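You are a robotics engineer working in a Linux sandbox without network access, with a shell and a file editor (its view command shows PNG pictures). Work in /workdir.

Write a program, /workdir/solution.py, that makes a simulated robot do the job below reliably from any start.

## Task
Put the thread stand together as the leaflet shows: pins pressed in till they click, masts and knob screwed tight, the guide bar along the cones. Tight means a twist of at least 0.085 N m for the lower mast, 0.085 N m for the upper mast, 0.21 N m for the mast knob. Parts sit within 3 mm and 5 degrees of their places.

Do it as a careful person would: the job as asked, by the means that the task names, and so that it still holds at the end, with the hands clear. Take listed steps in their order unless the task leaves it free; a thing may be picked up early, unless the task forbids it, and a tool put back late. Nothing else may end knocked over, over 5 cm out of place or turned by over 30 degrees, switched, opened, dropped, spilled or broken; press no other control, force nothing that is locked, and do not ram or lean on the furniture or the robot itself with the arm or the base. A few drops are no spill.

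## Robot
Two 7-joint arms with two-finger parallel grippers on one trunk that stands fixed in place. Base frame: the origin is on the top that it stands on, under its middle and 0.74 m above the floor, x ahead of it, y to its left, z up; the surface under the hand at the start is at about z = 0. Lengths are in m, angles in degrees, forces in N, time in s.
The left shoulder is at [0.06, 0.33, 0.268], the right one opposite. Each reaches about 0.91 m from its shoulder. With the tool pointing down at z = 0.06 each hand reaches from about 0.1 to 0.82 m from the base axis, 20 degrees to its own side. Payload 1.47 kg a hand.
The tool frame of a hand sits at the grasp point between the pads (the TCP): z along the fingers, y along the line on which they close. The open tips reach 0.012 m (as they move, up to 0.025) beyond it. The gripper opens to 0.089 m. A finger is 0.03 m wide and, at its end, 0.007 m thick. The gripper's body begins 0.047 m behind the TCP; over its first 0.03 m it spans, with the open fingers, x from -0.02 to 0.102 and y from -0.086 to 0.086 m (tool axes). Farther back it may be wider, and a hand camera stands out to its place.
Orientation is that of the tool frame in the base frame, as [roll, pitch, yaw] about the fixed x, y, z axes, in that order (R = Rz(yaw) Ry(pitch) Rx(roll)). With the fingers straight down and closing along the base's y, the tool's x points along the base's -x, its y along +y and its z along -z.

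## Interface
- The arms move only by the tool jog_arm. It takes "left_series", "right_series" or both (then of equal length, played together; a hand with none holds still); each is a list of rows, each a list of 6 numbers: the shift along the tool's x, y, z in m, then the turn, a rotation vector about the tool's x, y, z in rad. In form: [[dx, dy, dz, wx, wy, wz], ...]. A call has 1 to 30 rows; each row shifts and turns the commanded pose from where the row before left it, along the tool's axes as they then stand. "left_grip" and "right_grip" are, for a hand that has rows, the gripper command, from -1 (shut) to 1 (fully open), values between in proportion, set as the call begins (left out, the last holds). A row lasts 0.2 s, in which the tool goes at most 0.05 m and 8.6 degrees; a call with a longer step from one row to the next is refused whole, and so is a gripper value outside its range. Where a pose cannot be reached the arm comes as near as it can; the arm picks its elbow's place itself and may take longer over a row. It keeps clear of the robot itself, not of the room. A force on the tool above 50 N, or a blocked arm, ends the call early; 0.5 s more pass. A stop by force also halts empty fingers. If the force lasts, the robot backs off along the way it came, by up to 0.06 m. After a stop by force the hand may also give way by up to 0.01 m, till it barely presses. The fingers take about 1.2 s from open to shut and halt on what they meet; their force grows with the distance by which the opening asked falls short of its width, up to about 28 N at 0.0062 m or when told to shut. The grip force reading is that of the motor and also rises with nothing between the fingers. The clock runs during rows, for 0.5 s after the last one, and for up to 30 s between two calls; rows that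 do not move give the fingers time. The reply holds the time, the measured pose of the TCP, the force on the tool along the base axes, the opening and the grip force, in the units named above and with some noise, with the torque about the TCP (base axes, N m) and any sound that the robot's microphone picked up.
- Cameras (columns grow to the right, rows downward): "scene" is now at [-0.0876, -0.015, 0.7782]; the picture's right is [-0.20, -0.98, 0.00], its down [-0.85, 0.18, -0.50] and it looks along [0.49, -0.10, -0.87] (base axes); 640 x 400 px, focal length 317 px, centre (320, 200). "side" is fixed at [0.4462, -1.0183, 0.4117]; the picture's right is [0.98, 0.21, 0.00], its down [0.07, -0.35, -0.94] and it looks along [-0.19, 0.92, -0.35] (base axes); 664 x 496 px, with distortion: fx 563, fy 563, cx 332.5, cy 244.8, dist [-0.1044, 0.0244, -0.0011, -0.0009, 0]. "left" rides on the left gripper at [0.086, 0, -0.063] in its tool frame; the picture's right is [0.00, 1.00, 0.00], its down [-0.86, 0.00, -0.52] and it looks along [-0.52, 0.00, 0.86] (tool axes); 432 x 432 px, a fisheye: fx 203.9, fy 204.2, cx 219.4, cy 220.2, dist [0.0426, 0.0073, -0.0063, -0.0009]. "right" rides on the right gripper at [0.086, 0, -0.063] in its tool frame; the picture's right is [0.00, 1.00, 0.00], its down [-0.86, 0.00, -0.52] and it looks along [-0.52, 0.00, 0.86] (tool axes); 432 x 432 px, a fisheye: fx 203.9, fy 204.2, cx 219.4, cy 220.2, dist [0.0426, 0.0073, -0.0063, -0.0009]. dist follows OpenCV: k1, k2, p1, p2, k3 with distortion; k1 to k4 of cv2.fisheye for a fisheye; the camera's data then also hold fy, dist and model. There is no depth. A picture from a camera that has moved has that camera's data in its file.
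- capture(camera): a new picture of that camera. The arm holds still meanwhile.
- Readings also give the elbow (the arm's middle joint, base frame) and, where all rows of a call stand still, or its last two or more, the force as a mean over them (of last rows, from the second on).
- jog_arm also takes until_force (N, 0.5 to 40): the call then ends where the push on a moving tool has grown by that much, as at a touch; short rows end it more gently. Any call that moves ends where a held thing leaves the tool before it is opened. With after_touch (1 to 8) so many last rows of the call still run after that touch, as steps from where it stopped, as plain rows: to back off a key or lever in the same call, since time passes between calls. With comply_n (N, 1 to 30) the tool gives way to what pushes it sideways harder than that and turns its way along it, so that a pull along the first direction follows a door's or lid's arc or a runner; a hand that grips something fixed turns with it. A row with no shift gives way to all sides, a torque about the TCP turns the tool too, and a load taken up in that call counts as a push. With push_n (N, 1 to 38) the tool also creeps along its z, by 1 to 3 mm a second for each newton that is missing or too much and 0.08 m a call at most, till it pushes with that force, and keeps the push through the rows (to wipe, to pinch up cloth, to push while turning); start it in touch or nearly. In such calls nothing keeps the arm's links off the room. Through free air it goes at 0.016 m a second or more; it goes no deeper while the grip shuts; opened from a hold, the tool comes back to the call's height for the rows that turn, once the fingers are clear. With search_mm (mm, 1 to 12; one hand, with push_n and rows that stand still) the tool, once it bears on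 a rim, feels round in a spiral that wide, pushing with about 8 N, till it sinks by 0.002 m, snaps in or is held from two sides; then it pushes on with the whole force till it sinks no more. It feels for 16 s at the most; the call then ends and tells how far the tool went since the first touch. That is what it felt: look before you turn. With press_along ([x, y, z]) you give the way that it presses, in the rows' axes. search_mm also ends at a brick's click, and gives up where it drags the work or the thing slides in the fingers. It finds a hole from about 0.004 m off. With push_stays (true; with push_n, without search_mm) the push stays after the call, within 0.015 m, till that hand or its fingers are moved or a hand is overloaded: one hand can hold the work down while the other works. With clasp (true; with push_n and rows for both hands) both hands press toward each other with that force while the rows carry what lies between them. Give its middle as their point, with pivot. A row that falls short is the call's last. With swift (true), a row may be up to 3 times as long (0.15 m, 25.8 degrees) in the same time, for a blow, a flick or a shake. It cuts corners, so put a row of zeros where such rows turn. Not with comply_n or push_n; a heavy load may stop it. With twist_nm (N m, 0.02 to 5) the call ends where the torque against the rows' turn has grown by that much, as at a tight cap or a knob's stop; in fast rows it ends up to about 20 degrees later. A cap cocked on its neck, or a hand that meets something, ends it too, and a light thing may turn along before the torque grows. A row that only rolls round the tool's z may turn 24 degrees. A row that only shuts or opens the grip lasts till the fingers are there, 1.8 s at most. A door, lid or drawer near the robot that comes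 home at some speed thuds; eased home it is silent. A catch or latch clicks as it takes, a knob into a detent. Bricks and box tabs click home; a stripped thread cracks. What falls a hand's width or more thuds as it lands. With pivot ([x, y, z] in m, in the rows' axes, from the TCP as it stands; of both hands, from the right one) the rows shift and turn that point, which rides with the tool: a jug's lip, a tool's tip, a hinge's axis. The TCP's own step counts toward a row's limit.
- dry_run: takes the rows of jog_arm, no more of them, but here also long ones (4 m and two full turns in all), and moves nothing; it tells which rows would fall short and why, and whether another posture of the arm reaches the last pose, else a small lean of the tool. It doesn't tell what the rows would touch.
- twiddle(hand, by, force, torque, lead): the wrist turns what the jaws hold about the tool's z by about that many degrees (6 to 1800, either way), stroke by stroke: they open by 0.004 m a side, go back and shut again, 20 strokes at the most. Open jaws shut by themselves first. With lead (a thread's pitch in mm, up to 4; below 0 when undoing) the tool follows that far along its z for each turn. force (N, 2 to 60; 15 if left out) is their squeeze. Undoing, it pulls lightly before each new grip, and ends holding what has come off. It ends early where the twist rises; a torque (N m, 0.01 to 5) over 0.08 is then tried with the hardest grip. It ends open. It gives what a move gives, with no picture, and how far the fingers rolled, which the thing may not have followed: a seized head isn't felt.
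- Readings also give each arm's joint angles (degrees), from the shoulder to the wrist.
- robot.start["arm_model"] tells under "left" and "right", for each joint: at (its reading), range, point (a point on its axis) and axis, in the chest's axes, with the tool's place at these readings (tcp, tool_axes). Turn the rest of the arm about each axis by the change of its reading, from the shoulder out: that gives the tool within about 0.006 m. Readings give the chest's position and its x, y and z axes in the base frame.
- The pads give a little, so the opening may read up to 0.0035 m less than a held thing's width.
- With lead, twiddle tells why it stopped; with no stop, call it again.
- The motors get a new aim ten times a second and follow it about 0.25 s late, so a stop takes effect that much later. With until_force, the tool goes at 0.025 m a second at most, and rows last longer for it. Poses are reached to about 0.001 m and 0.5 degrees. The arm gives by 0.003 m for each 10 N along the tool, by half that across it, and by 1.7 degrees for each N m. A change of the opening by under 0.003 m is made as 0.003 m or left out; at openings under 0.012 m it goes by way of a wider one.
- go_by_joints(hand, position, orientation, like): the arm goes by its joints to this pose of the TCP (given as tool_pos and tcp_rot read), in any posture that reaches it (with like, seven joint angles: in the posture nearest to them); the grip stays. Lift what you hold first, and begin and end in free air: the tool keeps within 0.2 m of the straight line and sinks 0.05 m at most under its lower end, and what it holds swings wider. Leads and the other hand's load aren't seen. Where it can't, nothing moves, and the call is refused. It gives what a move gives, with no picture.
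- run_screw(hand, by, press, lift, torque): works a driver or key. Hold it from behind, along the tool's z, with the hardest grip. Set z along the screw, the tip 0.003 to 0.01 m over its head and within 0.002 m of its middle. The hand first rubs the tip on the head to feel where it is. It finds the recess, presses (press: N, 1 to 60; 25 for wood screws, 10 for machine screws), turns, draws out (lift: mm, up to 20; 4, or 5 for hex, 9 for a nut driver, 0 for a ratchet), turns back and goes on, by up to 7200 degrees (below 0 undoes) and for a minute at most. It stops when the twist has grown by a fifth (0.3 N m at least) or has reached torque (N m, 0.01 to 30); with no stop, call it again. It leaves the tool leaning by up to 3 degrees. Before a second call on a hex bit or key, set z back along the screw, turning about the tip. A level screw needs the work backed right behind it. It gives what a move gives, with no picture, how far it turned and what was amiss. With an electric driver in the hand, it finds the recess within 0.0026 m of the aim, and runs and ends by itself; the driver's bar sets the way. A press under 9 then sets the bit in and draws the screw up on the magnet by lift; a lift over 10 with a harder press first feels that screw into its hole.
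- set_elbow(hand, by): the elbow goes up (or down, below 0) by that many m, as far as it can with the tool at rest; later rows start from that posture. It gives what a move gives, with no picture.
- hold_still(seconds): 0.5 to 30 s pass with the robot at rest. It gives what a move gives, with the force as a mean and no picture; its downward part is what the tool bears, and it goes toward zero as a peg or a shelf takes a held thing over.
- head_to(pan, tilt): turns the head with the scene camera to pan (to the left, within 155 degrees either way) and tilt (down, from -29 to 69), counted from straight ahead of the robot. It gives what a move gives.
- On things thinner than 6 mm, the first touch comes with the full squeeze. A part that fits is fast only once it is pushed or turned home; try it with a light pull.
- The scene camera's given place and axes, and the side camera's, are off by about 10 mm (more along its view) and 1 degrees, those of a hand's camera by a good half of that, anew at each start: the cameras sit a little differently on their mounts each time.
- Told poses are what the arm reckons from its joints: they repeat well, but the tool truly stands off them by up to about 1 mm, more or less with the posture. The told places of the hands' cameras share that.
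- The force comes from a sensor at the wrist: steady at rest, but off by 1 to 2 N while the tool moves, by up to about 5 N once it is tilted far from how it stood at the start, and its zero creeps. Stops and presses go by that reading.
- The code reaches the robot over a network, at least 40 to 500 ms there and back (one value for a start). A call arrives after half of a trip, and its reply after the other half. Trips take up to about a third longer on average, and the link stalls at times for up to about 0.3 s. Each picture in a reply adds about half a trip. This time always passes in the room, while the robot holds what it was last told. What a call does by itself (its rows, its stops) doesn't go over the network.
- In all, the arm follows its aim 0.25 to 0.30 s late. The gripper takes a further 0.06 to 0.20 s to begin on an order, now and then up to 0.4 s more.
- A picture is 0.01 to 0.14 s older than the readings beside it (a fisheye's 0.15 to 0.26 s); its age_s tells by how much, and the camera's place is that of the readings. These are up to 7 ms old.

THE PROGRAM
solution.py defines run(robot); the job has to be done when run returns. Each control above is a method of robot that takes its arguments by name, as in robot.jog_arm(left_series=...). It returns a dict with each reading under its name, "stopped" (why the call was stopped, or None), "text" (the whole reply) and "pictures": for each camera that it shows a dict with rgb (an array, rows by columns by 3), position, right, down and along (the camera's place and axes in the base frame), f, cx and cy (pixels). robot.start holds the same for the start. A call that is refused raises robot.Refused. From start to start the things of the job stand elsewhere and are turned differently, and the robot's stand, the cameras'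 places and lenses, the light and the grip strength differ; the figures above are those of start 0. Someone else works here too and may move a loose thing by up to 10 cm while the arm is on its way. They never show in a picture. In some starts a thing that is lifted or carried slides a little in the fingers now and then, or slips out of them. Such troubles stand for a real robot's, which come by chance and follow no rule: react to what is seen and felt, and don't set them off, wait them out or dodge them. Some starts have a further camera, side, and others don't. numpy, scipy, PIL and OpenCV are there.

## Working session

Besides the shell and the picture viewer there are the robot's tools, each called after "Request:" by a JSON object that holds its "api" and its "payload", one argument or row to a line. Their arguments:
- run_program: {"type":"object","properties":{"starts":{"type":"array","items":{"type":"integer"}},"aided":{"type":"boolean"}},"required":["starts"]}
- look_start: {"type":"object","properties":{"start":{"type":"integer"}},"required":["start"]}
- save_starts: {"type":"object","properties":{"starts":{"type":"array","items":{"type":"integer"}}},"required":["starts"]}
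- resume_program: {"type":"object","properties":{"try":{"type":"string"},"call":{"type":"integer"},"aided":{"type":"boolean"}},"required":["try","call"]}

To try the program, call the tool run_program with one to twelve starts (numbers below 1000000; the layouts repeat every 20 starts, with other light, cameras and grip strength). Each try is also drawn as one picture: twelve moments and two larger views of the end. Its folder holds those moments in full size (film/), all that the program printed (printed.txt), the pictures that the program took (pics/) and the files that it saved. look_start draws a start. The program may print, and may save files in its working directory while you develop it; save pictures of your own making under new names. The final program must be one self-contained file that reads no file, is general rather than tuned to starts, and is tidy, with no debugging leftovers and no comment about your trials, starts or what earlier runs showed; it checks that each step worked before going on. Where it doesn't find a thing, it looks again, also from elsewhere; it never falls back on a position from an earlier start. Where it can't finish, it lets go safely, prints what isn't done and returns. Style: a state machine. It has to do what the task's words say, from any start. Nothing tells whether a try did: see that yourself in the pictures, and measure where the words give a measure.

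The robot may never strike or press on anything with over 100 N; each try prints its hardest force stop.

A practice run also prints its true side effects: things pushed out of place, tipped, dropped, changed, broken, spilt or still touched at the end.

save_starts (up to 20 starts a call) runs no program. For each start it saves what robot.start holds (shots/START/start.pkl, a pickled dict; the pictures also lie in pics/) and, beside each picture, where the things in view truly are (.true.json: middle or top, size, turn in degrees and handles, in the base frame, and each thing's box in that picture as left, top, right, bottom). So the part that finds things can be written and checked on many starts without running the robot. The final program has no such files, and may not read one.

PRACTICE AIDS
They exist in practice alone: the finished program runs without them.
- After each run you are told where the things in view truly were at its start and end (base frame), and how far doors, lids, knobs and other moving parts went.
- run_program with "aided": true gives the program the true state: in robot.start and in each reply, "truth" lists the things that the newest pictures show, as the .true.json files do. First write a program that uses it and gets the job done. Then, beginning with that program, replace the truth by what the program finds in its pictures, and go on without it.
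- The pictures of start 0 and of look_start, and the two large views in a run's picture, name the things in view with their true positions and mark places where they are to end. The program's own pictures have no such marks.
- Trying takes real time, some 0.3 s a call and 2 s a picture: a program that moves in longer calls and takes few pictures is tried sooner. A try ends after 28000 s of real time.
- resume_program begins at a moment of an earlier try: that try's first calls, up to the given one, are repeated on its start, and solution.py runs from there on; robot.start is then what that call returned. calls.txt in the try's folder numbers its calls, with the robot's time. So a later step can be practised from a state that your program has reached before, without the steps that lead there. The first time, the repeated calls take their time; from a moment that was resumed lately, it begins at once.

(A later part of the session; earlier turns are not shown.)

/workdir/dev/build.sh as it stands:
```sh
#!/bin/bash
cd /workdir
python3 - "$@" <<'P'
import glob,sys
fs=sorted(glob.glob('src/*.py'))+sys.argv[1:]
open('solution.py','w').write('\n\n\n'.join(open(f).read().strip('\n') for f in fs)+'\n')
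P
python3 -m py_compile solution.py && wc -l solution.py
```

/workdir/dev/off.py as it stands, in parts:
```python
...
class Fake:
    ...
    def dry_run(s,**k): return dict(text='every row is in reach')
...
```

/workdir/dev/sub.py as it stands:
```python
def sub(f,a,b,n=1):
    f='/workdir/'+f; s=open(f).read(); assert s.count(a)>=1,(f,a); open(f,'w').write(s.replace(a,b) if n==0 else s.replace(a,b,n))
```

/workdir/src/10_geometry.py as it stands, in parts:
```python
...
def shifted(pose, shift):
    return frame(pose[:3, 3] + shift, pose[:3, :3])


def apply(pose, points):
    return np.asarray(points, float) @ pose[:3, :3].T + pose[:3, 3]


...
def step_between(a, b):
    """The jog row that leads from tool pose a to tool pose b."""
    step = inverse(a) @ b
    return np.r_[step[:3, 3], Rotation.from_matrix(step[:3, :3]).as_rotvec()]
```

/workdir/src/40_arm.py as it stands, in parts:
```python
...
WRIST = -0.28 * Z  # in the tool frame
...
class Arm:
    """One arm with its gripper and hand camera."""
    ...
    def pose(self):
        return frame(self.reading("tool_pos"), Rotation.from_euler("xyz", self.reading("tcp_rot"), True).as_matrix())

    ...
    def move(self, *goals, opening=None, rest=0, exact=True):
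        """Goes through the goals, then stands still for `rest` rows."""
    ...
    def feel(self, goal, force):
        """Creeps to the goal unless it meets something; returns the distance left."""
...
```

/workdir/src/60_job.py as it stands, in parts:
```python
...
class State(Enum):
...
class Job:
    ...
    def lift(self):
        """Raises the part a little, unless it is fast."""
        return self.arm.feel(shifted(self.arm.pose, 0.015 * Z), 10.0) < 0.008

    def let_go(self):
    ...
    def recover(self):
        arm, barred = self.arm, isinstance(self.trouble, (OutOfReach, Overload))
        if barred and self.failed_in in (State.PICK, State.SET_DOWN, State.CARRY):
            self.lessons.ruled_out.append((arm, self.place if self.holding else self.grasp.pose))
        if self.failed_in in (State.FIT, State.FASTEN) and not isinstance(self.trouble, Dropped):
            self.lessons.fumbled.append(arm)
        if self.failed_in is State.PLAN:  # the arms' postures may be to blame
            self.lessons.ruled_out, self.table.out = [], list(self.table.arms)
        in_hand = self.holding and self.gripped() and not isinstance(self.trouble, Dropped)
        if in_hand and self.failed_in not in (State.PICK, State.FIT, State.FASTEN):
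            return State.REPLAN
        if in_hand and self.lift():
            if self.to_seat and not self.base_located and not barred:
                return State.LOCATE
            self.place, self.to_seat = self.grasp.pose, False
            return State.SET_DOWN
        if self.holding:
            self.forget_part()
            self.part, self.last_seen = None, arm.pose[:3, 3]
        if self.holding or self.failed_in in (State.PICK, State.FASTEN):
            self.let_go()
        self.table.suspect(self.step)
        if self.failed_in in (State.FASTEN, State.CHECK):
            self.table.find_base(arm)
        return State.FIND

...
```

```bash
cd /workdir && cp solution.py bak/solution_034.py && cp -r src bak/src_034; ls runs/034_start113; head -3 runs/034_start113/calls.txt | cut -c1-300; tail -62 runs/034_start113/calls.txt | cut -c1-220
```

```text
calls.txt
film
film.png
pics
printed.txt
solution.py
1 0.1 s dry_run
2 6.9 s jog_arm
3 8.6 s jog_arm
136 293.6 s jog_arm
137 297.8 s jog_arm
138 299.3 s jog_arm
139 300.8 s jog_arm
140 301.0 s capture
141 301.3 s dry_run
142 304.4 s jog_arm
143 304.6 s capture
144 304.9 s dry_run
145 309.2 s jog_arm
146 309.4 s capture
147 309.6 s dry_run
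148 313.9 s jog_arm
149 314.1 s capture
150 314.5 s dry_run
151 316.6 s jog_arm
152 316.8 s capture
153 317.0 s dry_run
154 321.4 s jog_arm
155 321.5 s capture
156 321.8 s dry_run
157 326.1 s jog_arm
158 326.3 s capture
159 333.1 s dry_run
160 339.8 s jog_arm
161 340.8 s jog_arm
162 341.7 s dry_run
163 347.6 s jog_arm
164 347.8 s capture
165 349.1 s jog_arm
166 351.7 s jog_arm
167 353.4 s jog_arm
168 355.5 s jog_arm
169 359.1 s jog_arm
170 359.2 s capture
171 362.8 s jog_arm
172 367.1 s jog_arm
173 368.4 s jog_arm
174 369.9 s jog_arm
175 370.1 s capture
176 371.1 s dry_run
177 376.2 s jog_arm
178 376.4 s capture
179 377.6 s jog_arm
180 380.6 s jog_arm
181 382.3 s jog_arm
182 384.4 s jog_arm
183 385.4 s jog_arm
184 386.3 s jog_arm
185 387.2 s jog_arm
186 388.1 s jog_arm
187 389.1 s jog_arm
188 390.0 s jog_arm
189 390.9 s jog_arm
190 391.9 s jog_arm
191 392.8 s jog_arm
192 393.7 s jog_arm
193 395.1 s jog_arm
194 396.4 s jog_arm
195 397.9 s jog_arm
196 398.1 s dry_run
197 401.0 s jog_arm
```

View /workdir/runs/034_start113/film.png

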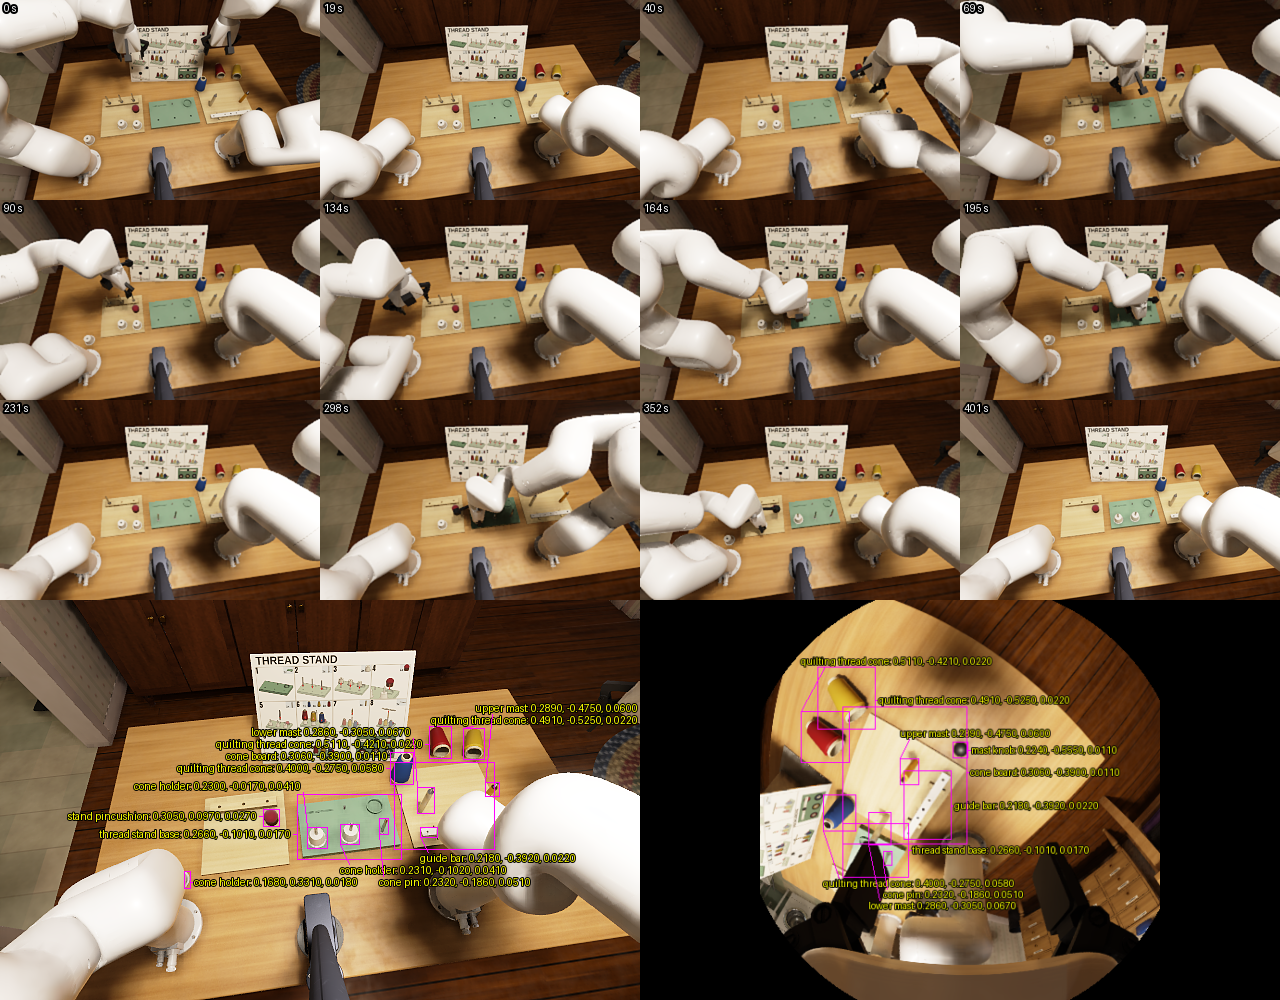

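```bash
cd /workdir && cat src/40_arm.py
```

```text
# ---------------------------------------------------------------- the arms

OPEN = 0.089
STILL = np.zeros(6)
CRUISE = 0.135  # a height over every loose part
SWING = 0.32  # a distance from its foot at which the arm is clear of whatever it turns
WRIST = -0.28 * Z  # in the tool frame
FOLDED = 0.225  # with the wrist this near the shoulder, the elbow is at its stop and the arm may stall
GIVE = np.array([0.00015, 0.00015, 0.0003])  # how far the hanging tool yields to a newton
FOREARM = 0.065  # radius round the line from the elbow to the wrist
# The blocks of a finger in mm: half the width, the span outward from the pad, the span back from the tip.
FINGER = ((16, 0, 7, 0, 6), (16, 0, 15, 6, 44), (16, 5, 28, 44, 54), (16, 5, 38, 54, 66), (8, 10, 43, 61, 100))
HOUSING = (Box((-22, 22), (-50, 50), (-80, -47)), Box((-32, 32), (-54, 54), (-115, -80)),
           Box((-39, 39), (-50, 50), (-180, -115)), Box((-55, 55), (-55, 55), (-310, -180)),
           Box((72, 112), (-16, 16), (-100, -58)), Box((36, 80), (-7, 7), (-130, -90)))


class Setback(Exception):
    """Something did not go as planned."""


class Dropped(Setback):
    """The held part left the fingers."""


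class Overload(Setback):
    """The force on the tool passed the robot's limit."""


class OutOfReach(Setback):
    """The arm did not get where it was sent."""


MISHAPS = {"left the tool": Dropped, "passed its limit": Overload, "blocked": OutOfReach}


def tip_reach(opening):
    """How far the finger tips lie beyond the TCP."""
    return float(np.sqrt(0.055 ** 2 - (opening / 2 - 0.009) ** 2) - 0.030)


def fingers(opening):
    half, tip = opening * 500, tip_reach(opening) * 1000
    return [Box((-x, x), (side * (half + inner), side * (half + outer)), (tip - back, tip - front))
            for side in (-1, 1) for x, inner, outer, front, back in FINGER]


@cache
def hull_points(opening_mm):
    """Points all over the gripper and the wrist, in the tool frame."""
    return np.vstack([box.skin(0.009) for box in fingers(opening_mm / 1000)]
                     + [box.skin(step) for box, step in zip(HOUSING, (0.011, 0.02, 0.03, 0.04, 0.016, 0.02))])


def gripper_points(opening):
    return hull_points(round(opening * 1000))


class Arm:
    """One arm with its gripper and hand camera."""

    def __init__(self, robot, name, readings):
        self.robot, self.name, self.readings = robot, name, readings
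        self.model = robot.start["arm_model"][name]
        self.shoulder = np.add(self.model["point"][0], readings["chest position"])
        self.foot = flat(self.shoulder)
        self.sense = np.sign(self.model["axis"][6][2])
        self.side = np.sign(self.foot[1])
        self.mount, self.tint = np.eye(4), 1.0
        self.cargo = None  # points of what it holds, in the tool frame
        self.heard = ""

    def reading(self, key):
        return self.readings[f"{self.name}_{key}"]

    @property
    def pose(self):
        return frame(self.reading("tool_pos"), Rotation.from_euler("xyz", self.reading("tcp_rot"), True).as_matrix())

    @property
    def force(self):
        return np.array(self.reading("force"))

    @property
    def laden(self):
        return self.cargo is not None

    @property
    def bulk(self):
        """The points that ride on the tool."""
        return np.vstack([gripper_points(self.opening), self.cargo]) if self.laden else gripper_points(OPEN)

    @property
    def opening(self):
        return float(np.clip(self.reading("grip_width"), 0.0, OPEN))

    @property
    def askew(self):
        """Whether the elbow or the wrist has wandered to the side, as they do over many moves."""
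        angles = np.abs(self.reading("joint angles"))
        return angles[2] > 30 or angles[4] > 60

    def facing(self, position, roll):
        """A pose with the fingers down and the camera turned by `roll` from pointing away from the arm's foot."""
        return frame(position, tool_rotation(bearing(position - self.foot) + roll))

    def roll(self, pose):
        return wrap(tool_yaw(pose[:3, :3]) - bearing(pose[:3, 3] - self.foot))

    def route(self, goals, shift=0.04, angle=7.5, start=None):
        """Poses through the goals that go round the arm's foot and never wind the wrist past its stop."""
        poses = [self.pose if start is None else start]
        wrist = self.sense * self.reading("joint angles")[6] if start is None else 0.0
        roll = wrist + wrap(self.roll(poses[0]) - wrist)
        for goal in goals:
            start = poses[-1]
            a, b = start[:3, 3] - self.foot, goal[:3, 3] - self.foot
            change = self.roll(goal) - roll
            if abs(wrap(change)) < 30:
                change = wrap(change)
            yaw, turned = bearing(a) + roll, change + wrap(bearing(b) - bearing(a))
            room, wrist_room = (min(enough, *(gap(apply(pose, point), self.foot) for pose in (start, goal)))
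                                for point, enough in ((0 * Z, SWING), (WRIST, 0.24)))
            tipped = between(start[:3, 2], goal[:3, 2])
            count = max(1.0, np.linalg.norm(b - a) / shift, np.hypot(turned, tipped) / angle)
            for t in np.linspace(0, 1, int(np.ceil(count)) + 1)[1:]:
                p, along = a + t * (b - a), unit(start[:3, 2] + t * (goal[:3, 2] - start[:3, 2]))
                ahead, aside, _ = turn(Z, -bearing(p)) @ along * WRIST[2]
                least = max(room, np.sqrt(max(0.0, wrist_room ** 2 - aside ** 2)) - ahead)
                p[:2] *= max(1.0, least / gap(p, 0 * Z))
                poses.append(frame(self.foot + p, tool_rotation(yaw + t * turned, along)))
            roll += change
        return poses

    def way_up(self, pose, points, floor, room):
        """Poses that lift the points on the tool over a floor, and take the tool this far from the foot at least."""
        lowest, outward = apply(pose, points)[:, 2].min(), flat(pose[:3, 3] - self.foot)
        low, high = (shifted(pose, Z * max(0.0, height - lowest)) for height in (CRUISE, floor))
        return [low, shifted(high, room * unit(outward) - outward)] if np.linalg.norm(outward) < room else [high]

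    def way_out(self, pose, other):
        """Poses that lead from one beside or behind the foot to its front, past the head post."""
        angle, outward = bearing(pose[:3, 3] - self.foot), flat(pose[:3, 3] - self.foot)
        gate = 60 * np.sign(angle)
        if abs(angle) < 90 or bearing(other[:3, 3] - self.foot) / gate > 1:
            return []
        drawn_in = shifted(pose, unit(outward) * min(0.0, 0.23 - np.linalg.norm(outward)))
        return [drawn_in, frame(self.foot, turn(Z, gate - angle)) @ shifted(drawn_in, -self.foot)]

    def joints(self, angles):
        """The points and the axes of the joints, and the tool's pose, at these joint angles."""
        model, points, axes = self.model, [], []
        link = frame(self.readings["chest position"], np.transpose(self.readings["chest axes"]))
        for point, axis, change in zip(np.array(model["point"]), model["axis"], angles - model["at"]):
            points.append(apply(link, point))
            axes.append(link[:3, :3] @ axis)
            link = link @ frame(point, turn(axis, change)) @ frame(-point)
        return np.array(points), np.array(axes), link @ frame(model["tcp"], np.transpose(model["tool_axes"]))

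    def forearm(self, goals):
        """The points that the forearm and the wrist pass as the joints follow the goals with the least turning."""
        angles, passed = np.array(self.reading("joint angles")), []
        for pose in self.route(goals):
            for _ in range(2):
                points, axes, tool = self.joints(angles)
                rates = np.hstack([np.cross(axes, tool[:3, 3] - points), axes]).T
                miss = step_between(tool, pose).reshape(2, 3) @ tool[:3, :3].T
                angles += np.degrees(np.linalg.lstsq(rates, miss.ravel(), rcond=0.01)[0])
            passed += [*np.linspace(points[3], points[4], 10), points[4] + 0.03 * axes[5], points[4] - 0.03 * axes[5]]
        return np.array(passed)

    def reaches(self, goals):
        for coarseness in (1, 2, 4):
            poses = self.route(goals, 0.08 * coarseness, 25 * coarseness)
            if len(poses) <= 31:
                break
        rows = [step_between(a, b).tolist() for a, b in zip(poses, poses[1:])]
        try:
            return "fall short" not in self.robot.dry_run(**{f"{self.name}_series": rows})["text"]
        except self.robot.Refused:
            return False

    def jog(self, rows, opening=None, **options):
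        options[f"{self.name}_series"] = [row.tolist() for row in rows]
        if opening is not None:
            options[f"{self.name}_grip"] = float(np.clip(2 * opening / OPEN - 1, -1, 1))
        reply = self.robot.jog_arm(**options)
        self.readings.update(reply)
        self.heard += str(reply.get("heard"))
        stop = reply["stopped"] or ""
        for words, mishap in MISHAPS.items():
            if words in stop:
                raise mishap(stop)
        if stop and not options.keys() & {"until_force", "search_mm", "twist_nm"}:
            raise Setback(stop)
        return stop

    def move(self, *goals, opening=None, rest=0, exact=True):
        """Goes through the goals, then stands still for `rest` rows."""
        for _ in range(3):
            poses, rows = self.route(goals), []
            for a, b in zip(poses, poses[1:]):
                whole = step_between(a, b)
                parts = int(max(np.linalg.norm(whole[:3]) / 0.048, np.linalg.norm(whole[3:]) / 0.145))
                for left in range(parts + 1, 0, -1):
                    rows.append(step_between(a, b) / left)
                    a = a @ twisted(rows[-1])
            rows += [STILL] * rest
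            for first in range(0, len(rows), 30):
                self.jog(rows[first:first + 30], opening)
                opening = None
            miss, goals = step_between(self.pose, goals[-1]), goals[-1:]
            if not exact or np.linalg.norm(miss[:3]) < 0.003 and np.linalg.norm(miss[3:]) < 0.02:
                return
            if np.linalg.norm(miss[:3]) > 0.02 or np.linalg.norm(miss[3:]) > 0.1:
                break
        raise OutOfReach(f"the {self.name} arm fell short")

    def straighten(self, pose):
        """Goes by the joints to a pose in free air, with the elbow over the line from the foot to the hand."""
        first = np.sign(self.model["axis"][0][2]) * bearing(pose[:3, 3] - self.foot)
        with suppress(self.robot.Refused):
            self.readings.update(self.robot.go_by_joints(
                hand=self.name, position=pose[:3, 3].tolist(), like=[float(first), -35, 0, 130, 0, 85, 0],
                orientation=Rotation.from_matrix(pose[:3, :3]).as_euler("xyz", True).tolist()))

    def feel(self, goal, force):
        """Creeps to the goal unless it meets something; returns the distance left."""
        whole = step_between(self.pose, goal)
        length = max(float(np.linalg.norm(whole[:3])), 1e-4)
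        marks = np.r_[np.arange(0, length - 0.014, max(0.005, length / 20)),
                      np.arange(max(0, length - 0.012), length, 0.002), length]
        start = self.pose
        poses = [start @ twisted(whole * mark / length) for mark in marks]
        touched = self.jog([step_between(a, b) for a, b in zip(poses, poses[1:])], until_force=force)
        left = float(np.linalg.norm(step_between(self.pose, goal)[:3]))
        if left > 0.008 and not touched:
            raise OutOfReach(f"the {self.name} arm fell short")
        return left

    def seek(self, radius_mm, force):
        """Feels round for the hole under what it holds and pushes that down."""
        self.jog([STILL] * 5, search_mm=radius_mm, push_n=force, press_along=(-Z @ self.pose[:3, :3]).tolist())

    def centre(self, play):
        """Leans what it holds to four sides of a loose seat, and shifts it away from those that push back."""
        start, pushes = shifted(self.pose, 0.001 * Z), []
        for side in (0 * Z, X, -X, Y, -Y):
            self.move(shifted(start, play * side), rest=2, exact=False)
            pushes.append(flat(self.force))
        shift = np.clip(0.0004 * sum(push - pushes[0] for push in pushes), -0.8 * play, 0.8 * play)
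        self.move(shifted(start, shift - 0.001 * Z), exact=False)

    def press(self, force):
        """Shifts the aim slowly, so that the tool comes to push down with this force and not sideways."""
        shift = (self.force - force * Z) * GIVE
        with suppress(Overload):
            self.jog([np.r_[shift @ self.pose[:3, :3] / 4, 0, 0, 0]] * 4)

    def screw(self, angle, torque):
        """Turns what is between the fingers clockwise; returns how far, and whether it is tight."""
        reply = self.robot.twiddle(hand=self.name, by=angle, force=25, torque=torque, lead=PITCH * 1000)
        self.readings.update(reply)
        return reply["fingers rolled"], "torque asked" in str(reply["stopped"])

    def nip_up(self, torque):
        """Adds one slow stroke, as the quick ones can end by easing the threads back a little."""
        self.grip(0.0)
        self.jog([np.radians([0, 0, 0, 0, 0, 1])] * 15, twist_nm=torque)

    def grip(self, opening):
        self.jog([STILL], opening)

    def look(self):
        view = View(self.robot.capture(camera=self.name)["pictures"][self.name], self.mount, self.tint)
        for box in fingers(self.opening) + [HOUSING[0], Box((-22, 22), (-70, 70), (-80, -50))]:
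            view.blank(apply(self.pose, box.skin(0.02)))
        return view
```

```bash
cd /workdir && sed -n 78,300p src/45_plan.py
```

```text
@dataclass
class Grasp:
    """A way to hold a part."""
    pose: np.ndarray  # of the tool at the part
    hold: np.ndarray  # of the part in the tool frame
    width: float
    opening: float
    backoff: float  # along the tool, from where the finger tips are well clear of the part
    cost: float

    @property
    def lean(self):
        return between(self.hold[:3, 2], -Z)

    def before(self, pose):
        return pose @ frame(-Z * self.backoff)

    def load(self, kind):
        """The points of the held part in the tool frame, also as it hangs after a slide."""
        part = apply(self.hold, kind.skin[::7])
        return np.vstack([part, part + 0.02 * Z])


def grasp_at(part, rotation, point, supports):
    """The deepest grasp with the tool turned so and its pads aimed at a point of the part, or None."""
    kind = part.kind
    aim = apply(part.pose, point)
    local = (apply(part.pose, kind.skin) - aim) @ rotation
    lane = local[np.abs(local[:, 0]) < 0.016]
    width = 2 * np.abs(lane[np.abs(lane[:, 2]) < 0.017, 1]).max()
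    opening = min(OPEN, width + 0.018)
    pads = np.vstack([gripper_points(width), gripper_points(opening)])
    pads = pads[pads[:, 2] > -0.02]
    pose = frame(aim - rotation[:, 2] * (tip_reach(width) - 0.018), rotation)
    for _ in range(2):
        pose = pose @ frame(Z * max(0.0, sunk(apply(pose, pads), supports) + 0.0015) / rotation[2, 2])
    hold = inverse(pose) @ part.pose
    local = apply(hold, kind.skin)
    lane = local[np.abs(local[:, 0]) < 0.016]
    between_pads = lane[np.abs(lane[:, 2] - tip_reach(width) + 0.019) < 0.018]
    if not len(between_pads) or np.abs(between_pads[:, 1]).max() < 0.45 * width - 0.001:
        return None
    width = 2 * np.abs(between_pads[:, 1]).max()
    bearing_points = between_pads[np.abs(between_pads[:, 1]) > width / 2 - 0.001]
    bite = min(tip_reach(width) - bearing_points[:, 2].min(), 0.018)
    if bite < 0.003 or part.distance(apply(pose, gripper_points(width + 0.004))).min() < 0.001:
        return None
    backoff = tip_reach(opening) - lane[:, 2].min() + 0.03
    return Grasp(pose, hold, width, opening, backoff, 1.5 * (1 - bite / 0.018) ** 2 + 30 * abs(point[0]))


def grasps(step, part, supports, most_lean):
    """Ways to take the part, with the jaws closing across its axis and the tool leaning along it."""
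    leans = [lean for lean in (0, 20, 35, 50, 62, 76, 90, 120, 135, 150, 180) if lean <= most_lean]
    sides = range(0, 360, 15 if part.kind.round else 180)
    level = swing(part.pose[:3, 2], Z)
    spin = turn(Z, bearing(part.pose[:3, 2]) - bearing(level @ part.pose[:3, 0])) if part.lying else np.eye(3)
    for lean, about, (rank, (x, z)) in itertools.product({*leans, *np.negative(leans)}, sides, enumerate(step.grips)):
        rotation = part.pose[:3, :3] @ spin @ turn(Z, about) @ turn(Y, lean) @ DOWN
        slant = between(rotation[:, 2], -Z)
        if slant < 66 and abs(rotation[2, 1]) < 0.55:
            grasp = grasp_at(part, rotation, np.array([x, 0, z]) / 1000, supports)
            if grasp:
                grasp.cost += (slant / 45) ** 2 + 0.3 * (lean != 0) + rank * (1.0 if step.torque and not lean else 0.1)
                grasp.cost += 6 * abs(rotation[2, 1]) * part.lying
                yield grasp


def crowding(grasp, pose, obstacles, supports):
    """The cost of bringing the tool to a pose along its axis; infinite if it would touch something."""
    hand = gripper_points(grasp.opening)
    if max(sunk(apply(pose, hand), supports), sunk(apply(pose, hand[hand[:, 2] < -0.04]), supports) + 0.007) > 0:
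        return np.inf
    sweep = np.vstack([hand - Z * back for back in np.linspace(0, grasp.backoff, 4)])
    sweep = np.vstack([apply(pose, sweep), apply(shifted(pose, 0.04 * Z), hand), apply(shifted(pose, 0.08 * Z), hand)])
    room = clearance(sweep, obstacles, 0.014)
    return np.inf if room < 0.001 else 3.0 * (1 - room / 0.014) ** 2


def set_downs(grasp, kind, spot):
    """(tilt, tool pose) for the ways to stand or lay a held part on a level spot."""
    lean = np.degrees(np.arctan2(-grasp.hold[0, 2], -grasp.hold[2, 2]))
    lying = [side * kind.lies_at for side in (-1, 1) if kind.round]
    for tilt in [0] * (kind is not PIN) + lying:
        slant = wrap(lean + tilt)
        for yaw in range(0, 360, 30) if abs(slant) < 66 else ():
            pose = frame(rotation=turn(Z, yaw) @ turn(Y, slant) @ DOWN)
            part = Thing(kind, pose @ grasp.hold)
            lowest = min(part.bottom, apply(pose, gripper_points(grasp.opening))[:, 2].min() - 0.001)
            if part.bottom - lowest < 0.006 * (tilt != 0) + 1e-6:
                yield abs(tilt), shifted(pose, spot - flat(part.centre) - Z * lowest)


def strain(arm, pose):
    """How awkward a pose is for an arm."""
    wrist = apply(pose, WRIST)
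    near, far = gap(wrist, arm.foot), gap(pose[:3, 3], arm.foot)
    inward = max(0.0, (far - near) / WRIST[2]) * ramp(near, 0.45, 0.7)
    across = min(gap(point, arm.foot * [1, -1, 1]) for point in (wrist, pose[:3, 3]))
    stretch = np.linalg.norm(wrist - arm.shoulder)
    excesses = [(abs(arm.roll(pose)) - 70) / 55, (0.24 - near) / 0.05, (near - 0.45) / 0.2, (0.2 - far) / 0.06,
                (0.29 - across) / 0.05, (0.232 - stretch) / 0.016, (0.19 - gap(wrist, POST.middle)) / 0.04]
    return float(np.sum(np.maximum(excesses, 0.0) ** 2)) + 3 * inward + 5 * (stretch < FOLDED)


def alike(a, b):
    """Whether two tool poses are much the same."""
    return np.linalg.norm(a[:3, 3] - b[:3, 3]) < 0.04 and np.sum(a[:3, :3] * b[:3, :3]) > 2.89


@dataclass
class Plan:
    """Which arm takes a part, how, and where its tool goes with it."""
    arm: Arm
    grasp: Grasp
    place: np.ndarray = None
    to_seat: bool = True  # else the part is only set down where it is easier to take


@dataclass
class Lessons:
    """What has been learnt in the course of a step."""
    fumbled: list = field(default_factory=list)  # the arm, each time that the part did not go home
    ruled_out: list = field(default_factory=list)  # (arm, tool pose) that proved out of reach
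    set_downs: int = 0
    setbacks: int = 0


class Planner:
    """Finds the cheapest plan for a part.  Each test is made only once a plan is the cheapest left."""

    def __init__(self, table, step, part, lessons):
        self.table, self.step, self.part = table, step, part
        self.fumbled, self.ruled_out = lessons.fumbled, list(lessons.ruled_out)
        self.obstacles = table.obstacles(but=part)
        self.in_place = step.holds(part, table.base)
        self.detour = 5.0 + 3.0 * lessons.set_downs if lessons.set_downs < 6 else np.inf  # the cost of one more
        self.queue, self.count = [], itertools.count()

    def offer(self, cost, test, plan):
        if cost < np.inf:
            heapq.heappush(self.queue, (cost, next(self.count), test, plan))

    def from_table(self):
        table, step = self.table, self.step
        over_seat = step.seat(table.base, step.rests + 0.04)[:3, 3]
        regrasp = min(strain(arm, arm.facing(over_seat, 0)) for arm in table.arms)  # to fasten it from above
        for grasp in grasps(step, self.part, table.supports, step.most_lean if self.in_place else 180):
            cost = grasp.cost + step.needs_force * (3.0 * (grasp.lean > 10) + regrasp * (grasp.lean > step.most_lean))
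            for arm in table.arms:
                reluctance = 2.5 * self.fumbled.count(arm) + 1.5 * (arm not in table.out)
                self.offer(cost + reluctance + strain(arm, grasp.pose), self.take, Plan(arm, grasp))
        return self.best()

    def from_hand(self, arm, grasp):
        self.offer_ends(0.0, Plan(arm, grasp))
        self.offer(30.0, self.reach, Plan(arm, grasp, grasp.pose, to_seat=False))
        return self.best()

    def best(self):
        while self.queue and len(self.ruled_out) < 120:
            cost, _, test, plan = heapq.heappop(self.queue)
            poses = [pose for pose in (plan.grasp.pose, plan.place) if pose is not None]
            if not any(arm is plan.arm and alike(pose, old) for arm, old in self.ruled_out for pose in poses):
                if test(cost, plan):
                    return plan
        raise Setback(f"there is no way to take the {self.part.kind.name}")

    def take(self, cost, plan):
        cost += crowding(plan.grasp, plan.grasp.pose, self.obstacles, self.table.supports)
        cost += 4.0 * (clearance(apply(plan.grasp.pose, gripper_points(plan.grasp.width)), self.obstacles) < 0.002)
        if self.in_place:
            trued = self.part.pose @ frame(rotation=turn(Z, skew(self.part, self.table.base)))
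            self.offer(cost, self.reach, replace(plan, place=trued @ inverse(plan.grasp.hold)))
        else:
            self.offer_ends(cost, plan)

    def offer_ends(self, cost, plan):
        self.offer(cost + self.detour, self.aside, plan)
        if plan.grasp.lean < 95:
            self.offer(cost, self.seat, plan)

    def offer_place(self, cost, plan):
        arm = plan.arm
        cost += (between(plan.place[:3, 2], -Z) / 45) ** 2 + abs(arm.roll(plan.place) - arm.roll(plan.grasp.pose)) / 400
        self.offer(cost + strain(arm, plan.place), self.put, plan)

    def seat(self, cost, plan):
        seat = self.step.seat(self.table.base, self.step.rests)
        for yaw in range(0, 360, 15 if self.part.kind.round else 180):
            self.offer_place(cost, replace(plan, place=seat @ frame(rotation=turn(Z, yaw)) @ inverse(plan.grasp.hold)))

    @cached_property
    def lay_bys(self):
        return self.table.lay_bys(self.part)

    def aside(self, cost, plan):
        for more, spot in self.lay_bys:
            for tilt, place in set_downs(plan.grasp, self.part.kind, spot):
                if tilt < self.part.tilt - 45 or tilt < self.part.tilt + 45 and gap(spot, self.part.centre) > 0.06:
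                    top, feet = (place @ plan.grasp.hold)[:3, 2], [arm.foot for arm in self.table.arms]
                    awkward = min(between(top, flat(foot - spot)) + 200 * gap(foot, spot) for foot in feet)
                    later = (tilt > 0) * (self.detour - 1 + awkward / 100)
                    self.offer_place(cost + more + later, replace(plan, place=place, to_seat=False))

    def put(self, cost, plan):
        self.offer(cost + crowding(plan.grasp, plan.place, self.obstacles, self.table.supports), self.reach, plan)

    def reach(self, cost, plan):
        table, arm, grasp = self.table, plan.arm, plan.grasp
        table.make_room(arm)
        there = [arm.pose] if arm.laden else table.free_way(arm, grasp.before(grasp.pose)) + [grasp.pose]
        over = shifted(plan.place, (HOVER + plan.to_seat * (self.step.meets - self.step.rests)) * Z)
        bulk = np.vstack([gripper_points(grasp.width), grasp.load(self.part.kind)])
        onward = [] if self.in_place else table.way(arm, there[-1], over, bulk, self.part)
        away = grasp.before(plan.place)
        if table.allows(arm, there + onward + [plan.place, away, shifted(away, 0.08 * Z)], self.part):
            return True
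        self.ruled_out.append((arm, plan.place if arm.laden or table.allows(arm, there, self.part) else grasp.pose))
        return False
```

```bash
cd /workdir && ls runs/034_start113/pics | tail -8 && cat > dev/exp_lift.py <<'E'
def run(robot):
    print(robot.start["text"][:1500])
    readings = dict(robot.start)
    if "arm_model" not in robot.start:
        print("no arm model"); print(list(robot.start))
    arm = Arm(robot, "left", readings)
    print("pose", np.round(arm.pose, 3), "shoulder", arm.shoulder, "stretch", np.linalg.norm(apply(arm.pose, WRIST) - arm.shoulder))
    print("range", arm.model["range"])
    jog = robot.jog_arm
    try:
        arm.feel(shifted(arm.pose, 0.015 * Z), 10.0)
    except Setback as e:
        print("EXC", e)
    print(readings["text"][:1200])
    for d in ([0, 0, .015], [.01, 0, .015], [0, .01, .015], [0, -.01, .015]):
        row = step_between(arm.pose, shifted(arm.pose, np.array(d))).tolist()
        print(d, robot.dry_run(left_series=[row])["text"][:400])
E
dev/build.sh dev/exp_lift.py
```

```text
194_left.json
194_left.png
201_left.json
201_left.png
206_left.json
206_left.png
210_left.json
210_left.png
2062 solution.py
```

Request:
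{"api": "resume_program", "payload": {
  "try": "034_start113",
  "call": 181,
  "aided": true
}}

```text
start 113: the program ran to its end; ended at 385 s after 5 calls; force stops 0; side effects: stand holder0 is still touched; picture: runs/035_start113/film.png
truly, at the start (base frame, m): thread stand base middle [0.266, -0.101, 0.017], turned -89.0 degrees; cone holder middle [0.168, 0.33, 0.018], turned -56.0 degrees; quilting thread cone middle [0.511, -0.421, 0.022], turned -100.0 degrees; cone holder middle [0.226, 0.169, 0.026], turned -89.0 degrees; quilting thread cone middle [0.491, -0.525, 0.022], turned -125.0 degrees; cone holder middle [0.215, 0.093, 0.026], turned -89.0 degrees; quilting thread cone middle [0.4, -0.275, 0.058], turned 88.0 degrees; stand pincushion middle [0.304, 0.097, 0.027], turned 84.0 degrees; guide bar middle [0.218, -0.392, 0.022], turned -89.0 degrees; cone pin middle [0.355, 0.236, 0.053], turned -89.0 degrees; cone pin middle [0.356, 0.171, 0.053], turned -89.0 degrees; cone pin middle [0.357, 0.106, 0.053], turned -89.0 degrees; lower mast middle [0.286, -0.305, 0.067], turned -89.0 degrees; upper mast middle [0.289, -0.475, 0.06], turned -89.0 degrees; mast knob middle [0.224, -0.555, 0.011], turned 165.0 degrees; thread stand leaflet middle [0.575, -0.1, 0.133], turned -95.0 degrees
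truly, at the end (base frame, m): thread stand base middle [0.266, -0.101, 0.017], turned -89.0 degrees; cone holder middle [0.168, 0.331, 0.023], turned -56.0 degrees; quilting thread cone middle [0.511, -0.421, 0.022], turned -100.0 degrees; cone holder middle [0.231, -0.102, 0.041], turned -118.0 degrees; quilting thread cone middle [0.491, -0.525, 0.022], turned -125.0 degrees; cone holder middle [0.23, -0.017, 0.041], turned -106.0 degrees; quilting thread cone middle [0.4, -0.275, 0.058], turned 88.0 degrees; stand pincushion middle [0.305, 0.097, 0.027], turned 84.0 degrees; guide bar middle [0.218, -0.392, 0.022], turned -89.0 degrees; cone pin middle [0.232, -0.186, 0.051], turned -122.0 degrees; cone pin middle [0.231, -0.102, 0.051], turned -131.0 degrees; cone pin middle [0.23, -0.016, 0.051], turned -119.0 degrees; lower mast middle [0.286, -0.305, 0.067], turned -89.0 degrees; upper mast middle [0.289, -0.475, 0.06], turned -89.0 degrees; mast knob middle [0.224, -0.555, 0.011], turned 165.0 degrees; pin board middle [0.286, 0.17, 0.011], turned -89.0 degrees
inger_force: 28.1
left_joint angles: [0.5, -14.8, -10.2, 170.4, 1.9, 58.6, 6.1]
left_elbow: [0.035, 0.339, 0.5652]
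right_tool_pos: [0.2305, -0.5752, 0.3301]
right_tcp_rot: [-179.7, -0.1, -55.3]
right_force: [0.0, 0.5, 0.0]
right_mean force: [-0.06, 0.5, -0.06]
right_moment: [-0.07, 0.0, 0.0]
right_grip_width: 0.0888
right_finger_force: 0.1
right_joint angles: [-54.1, -35.3, -1.0, 131.6, -0.2, 83.6, 0.4]
right_elbow: [-0.0149, -0.228, 0.537]
left joints allow a turn about the tool's z of: [30.0, 0.0]
chest position: [0.0001, -0.0001, 0.268]
chest axes: [[1.0, 0.0, 0.0], [0.0, 1.0, 0.0], [0.0, 0.0, 1.0]]
head pan, tilt: [-6.3, 60.5]
pose [[ 0.789  0.277 -0.548  0.172]
 [ 0.229 -0.961 -0.155  0.332]
 [-0.569 -0.003 -0.822  0.038]
 [ 0.     0.     0.     1.   ]] shoulder [0.0601 0.3299 0.268 ] stretch 0.2695827536854312
range [[-175.0, 175.0], [-116.0, 118.0], [-175.0, 175.0], [-3.0, 181.0], [-175.0, 175.0], [-95.0, 178.0], [-175.0, 175.0]]
EXC the left arm fell short
clock: 384.4
left_tool_pos: [0.1724, 0.3322, 0.043]
left_tcp_rot: [-179.9, 34.7, 16.1]
left_force: [0.3, 0.1, -1.0]
left_moment: [0.02, 0.14, -0.08]
left_grip_width: 0.036
left_finger_force: 27.6
left_joint angles: [0.4, -16.2, -10.1, 170.3, 1.6, 60.1, 6.4]
left_elbow: [0.0281, 0.3389, 0.5639]
right_tool_pos: [0.2306, -0.5751, 0.3301]
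right_tcp_rot: [-179.7, -0.1, -55.3]
right_force: [-0.2, 0.5, -0.1]
right_moment: [-0.07, -0.02, 0.0]
right_grip_width: 0.0888
right_finger_force: 0.2
right_joint angles: [-54.1, -35.3, -1.0, 131.6, -0.2, 83.6, 0.4]
right_elbow: [-0.0149, -0.228, 0.537]
left joints allow a turn about the tool's z of: [30.0, 0.0]
chest position: [0.0001, -0.0001, 0.268]
chest axes: [[1.0, 0.0, 0.0], [0.0, 1.0, 0.0], [0.0, 0.0, 1.0]]
head pan, tilt: [-6.3, 60.5]
[0, 0, 0.015] left hand would fall short: row 1 (row 1: the arm would meet the robot's body; short by 0.015 m and 0.0 degrees; no clear posture reaches the last pose from here; it does with the tool turned by [12.0, 3.0, -9.0] degrees about the base axes)
[0.01, 0, 0.015] every row is in reach
[0, 0.01, 0.015] left hand would fall short: row 1 (row 1: the arm would meet the robot's body; short by 0.018 m and 0.0 degrees; another posture of the arm reaches the last pose)
[0, -0.01, 0.015] left hand would fall short: row 1 (row 1: the arm would meet the robot's body; short by 0.018 m and 0.0 degrees; no clear posture reaches the last pose from here; it does with the tool turned by [11.0, -8.0, -6.0] degrees about the base axes)
```

```bash
cd /workdir && cat > /tmp/t.py <<'E'
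exec(open('dev/sub.py').read())
sub('src/60_job.py','''        """Raises the part a little, unless it is fast."""
        return self.arm.feel(shifted(self.arm.pose, 0.015 * Z), 10.0) < 0.008
''','''        """Raises the part a little, unless it is fast; along the tool, where the robot's body bars the way up."""
        for way in (Z, self.arm.pose[:3, 2]):
            with suppress(OutOfReach):
                return self.arm.feel(shifted(self.arm.pose, 0.015 * way / way[2]), 10.0) < 0.008
        return False
''')
sub('src/60_job.py','''        if in_hand and self.failed_in not in (State.PICK, State.FIT, State.FASTEN):
            return State.REPLAN
        if in_hand and self.lift():
''','''        raised = in_hand and self.lift()
        if in_hand and self.failed_in not in (State.PICK, State.FIT, State.FASTEN):
            return State.REPLAN
        if raised:
''')
E
python /tmp/t.py; cat > dev/exp_lift.py <<'E'
def run(robot):
    readings = dict(robot.start)
    arm = Arm(robot, "left", readings)
    class J: pass
    j = J(); j.arm = arm
    print("lift", Job.lift(j), arm.pose[:3, 3])
    for k in range(4):
        try:
            arm.move(shifted(arm.pose, (0.17 - arm.pose[2, 3]) * Z))
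            print("up ok", arm.pose[:3, 3]); break
        except Setback as e:
            print("EXC", e, arm.pose[:3, 3], readings["text"][:300])
            print("lift", Job.lift(j), arm.pose[:3, 3])
E
dev/build.sh dev/exp_lift.py; sed -n '/def way(/,/def views_of/p' src/50_cell.py
```

```text
2062 solution.py
    def way(self, arm, start, goal, points, but=None):
        """Waypoints for the tool, with these points riding on it, that pass over everything between."""
        near = step_between(start, goal)
        if np.linalg.norm(near[:3]) < 0.02 and np.linalg.norm(near[3:]) < 0.2:
            return [goal]
        obstacles, room = self.in_the_way(but), SWING if but and but.kind is BAR else 0.0
        for floor in (CRUISE, 0.16, 0.2, 0.25, 0.3):
            up, down = (arm.way_up(pose, points, floor, room) for pose in (start, goal))
            across = up + arm.way_out(up[-1], goal) + (down + arm.way_out(down[-1], start))[::-1]
            swept = np.vstack([apply(pose, points) for pose in arm.route(across[1:], 0.02, 12, across[0])])
            if clearance(swept, obstacles, 0.015) >= 0.015 and swept[:, 2].min() > CRUISE - 0.02:
                break
        return across + [goal]

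    def free_way(self, arm, goal):
        return self.way(arm, arm.pose, goal, arm.bulk)

    def park(self, arm):
        spots = [arm.facing(arm.foot + 0.3 * heading(angle * arm.side) + 0.33 * Z, 0) for angle in (55, 35, 75)]
        straight_up = [shifted(arm.pose, max(0.0, 0.38 - arm.pose[2, 3]) * Z)]
        arm.move(*next(filter(arm.reaches, (self.free_way(arm, spot) for spot in spots)), straight_up), exact=False)
        if (arm.askew or not any(alike(arm.pose, spot) for spot in spots)) and arm.pose[2, 3] > 0.25:
            arm.straighten(spots[0])
        self.out.remove(arm)

    def make_room(self, arm):
        """Parks the other arm."""
        for other in [other for other in self.out if other is not arm]:
            self.park(other)

    def go(self, arm, way, **options):
        self.make_room(arm)
        self.out = [arm]
        arm.move(*way, rest=2, **options)

    # -- looking

    def look_at(self, arm, point, roll):
        """A view from about this point, or None if the arm cannot get there."""
        self.make_room(arm)
        outward, near = flat(point - arm.foot), gap(point, arm.foot)
        for push, lift in itertools.product((0.0, 0.06, -0.1), (0.0, 0.05, 0.12)):
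            pose = arm.facing(point + unit(outward) * max(0.2 - near + max(push, 0), push) + lift * Z, roll)
            points = apply(pose, arm.bulk)
            if clearance(points, self.obstacles()) > 0.02 and points[:, 2].min() > CRUISE:
                way = self.free_way(arm, pose)
                if self.allows(arm, way):
                    self.go(arm, way, opening=None if arm.laden else OPEN, exact=False)
                    view = arm.look()
                    if arm.laden:
                        view.blank(apply(arm.pose, arm.cargo))
                    return view
        return None

    def look_round(self, arm, shots):
        """Views for (point, roll) pairs, taken in the order that is nearest for the wrist."""
        if abs(shots[-1][1] - arm.roll(arm.pose)) < abs(shots[0][1] - arm.roll(arm.pose)):
            shots = shots[::-1]
        return [view for view in (self.look_at(arm, *shot) for shot in shots) if view]

    def views_of(self, point, height, arm=None):
```

Request:
{"api": "resume_program", "payload": {
  "try": "034_start113",
  "call": 181,
  "aided": true
}}

```text
start 113: the program ran to its end; ended at 388 s after 3 calls; force stops 0; side effects: stand holder0 is still touched; picture: runs/036_start113/film.png
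truly, at the start (base frame, m): thread stand base middle [0.266, -0.101, 0.017], turned -89.0 degrees; cone holder middle [0.168, 0.33, 0.018], turned -56.0 degrees; quilting thread cone middle [0.511, -0.421, 0.022], turned -100.0 degrees; cone holder middle [0.226, 0.169, 0.026], turned -89.0 degrees; quilting thread cone middle [0.491, -0.525, 0.022], turned -125.0 degrees; cone holder middle [0.215, 0.093, 0.026], turned -89.0 degrees; quilting thread cone middle [0.4, -0.275, 0.058], turned 88.0 degrees; stand pincushion middle [0.304, 0.097, 0.027], turned 84.0 degrees; guide bar middle [0.218, -0.392, 0.022], turned -89.0 degrees; cone pin middle [0.355, 0.236, 0.053], turned -89.0 degrees; cone pin middle [0.356, 0.171, 0.053], turned -89.0 degrees; cone pin middle [0.357, 0.106, 0.053], turned -89.0 degrees; lower mast middle [0.286, -0.305, 0.067], turned -89.0 degrees; upper mast middle [0.289, -0.475, 0.06], turned -89.0 degrees; mast knob middle [0.224, -0.555, 0.011], turned 165.0 degrees; thread stand leaflet middle [0.575, -0.1, 0.133], turned -95.0 degrees
truly, at the end (base frame, m): thread stand base middle [0.266, -0.101, 0.017], turned -89.0 degrees; cone holder middle [0.179, 0.334, 0.15], turned -56.0 degrees; quilting thread cone middle [0.511, -0.421, 0.022], turned -100.0 degrees; cone holder middle [0.231, -0.102, 0.041], turned -118.0 degrees; quilting thread cone middle [0.491, -0.525, 0.022], turned -125.0 degrees; cone holder middle [0.23, -0.017, 0.041], turned -106.0 degrees; quilting thread cone middle [0.4, -0.275, 0.058], turned 88.0 degrees; stand pincushion middle [0.305, 0.097, 0.027], turned 84.0 degrees; guide bar middle [0.218, -0.392, 0.022], turned -89.0 degrees; cone pin middle [0.232, -0.186, 0.051], turned -122.0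 degrees; cone pin middle [0.231, -0.102, 0.051], turned -131.0 degrees; cone pin middle [0.23, -0.016, 0.051], turned -119.0 degrees; lower mast middle [0.286, -0.305, 0.067], turned -89.0 degrees; upper mast middle [0.289, -0.475, 0.06], turned -89.0 degrees; mast knob middle [0.224, -0.555, 0.011], turned 165.0 degrees; pin board middle [0.286, 0.17, 0.011], turned -89.0 degrees
lift True [0.183  0.3346 0.0577]
up ok [0.1831 0.3346 0.1706]
```

```bash
cd /workdir && dev/build.sh
```

```text
2047 solution.py
```

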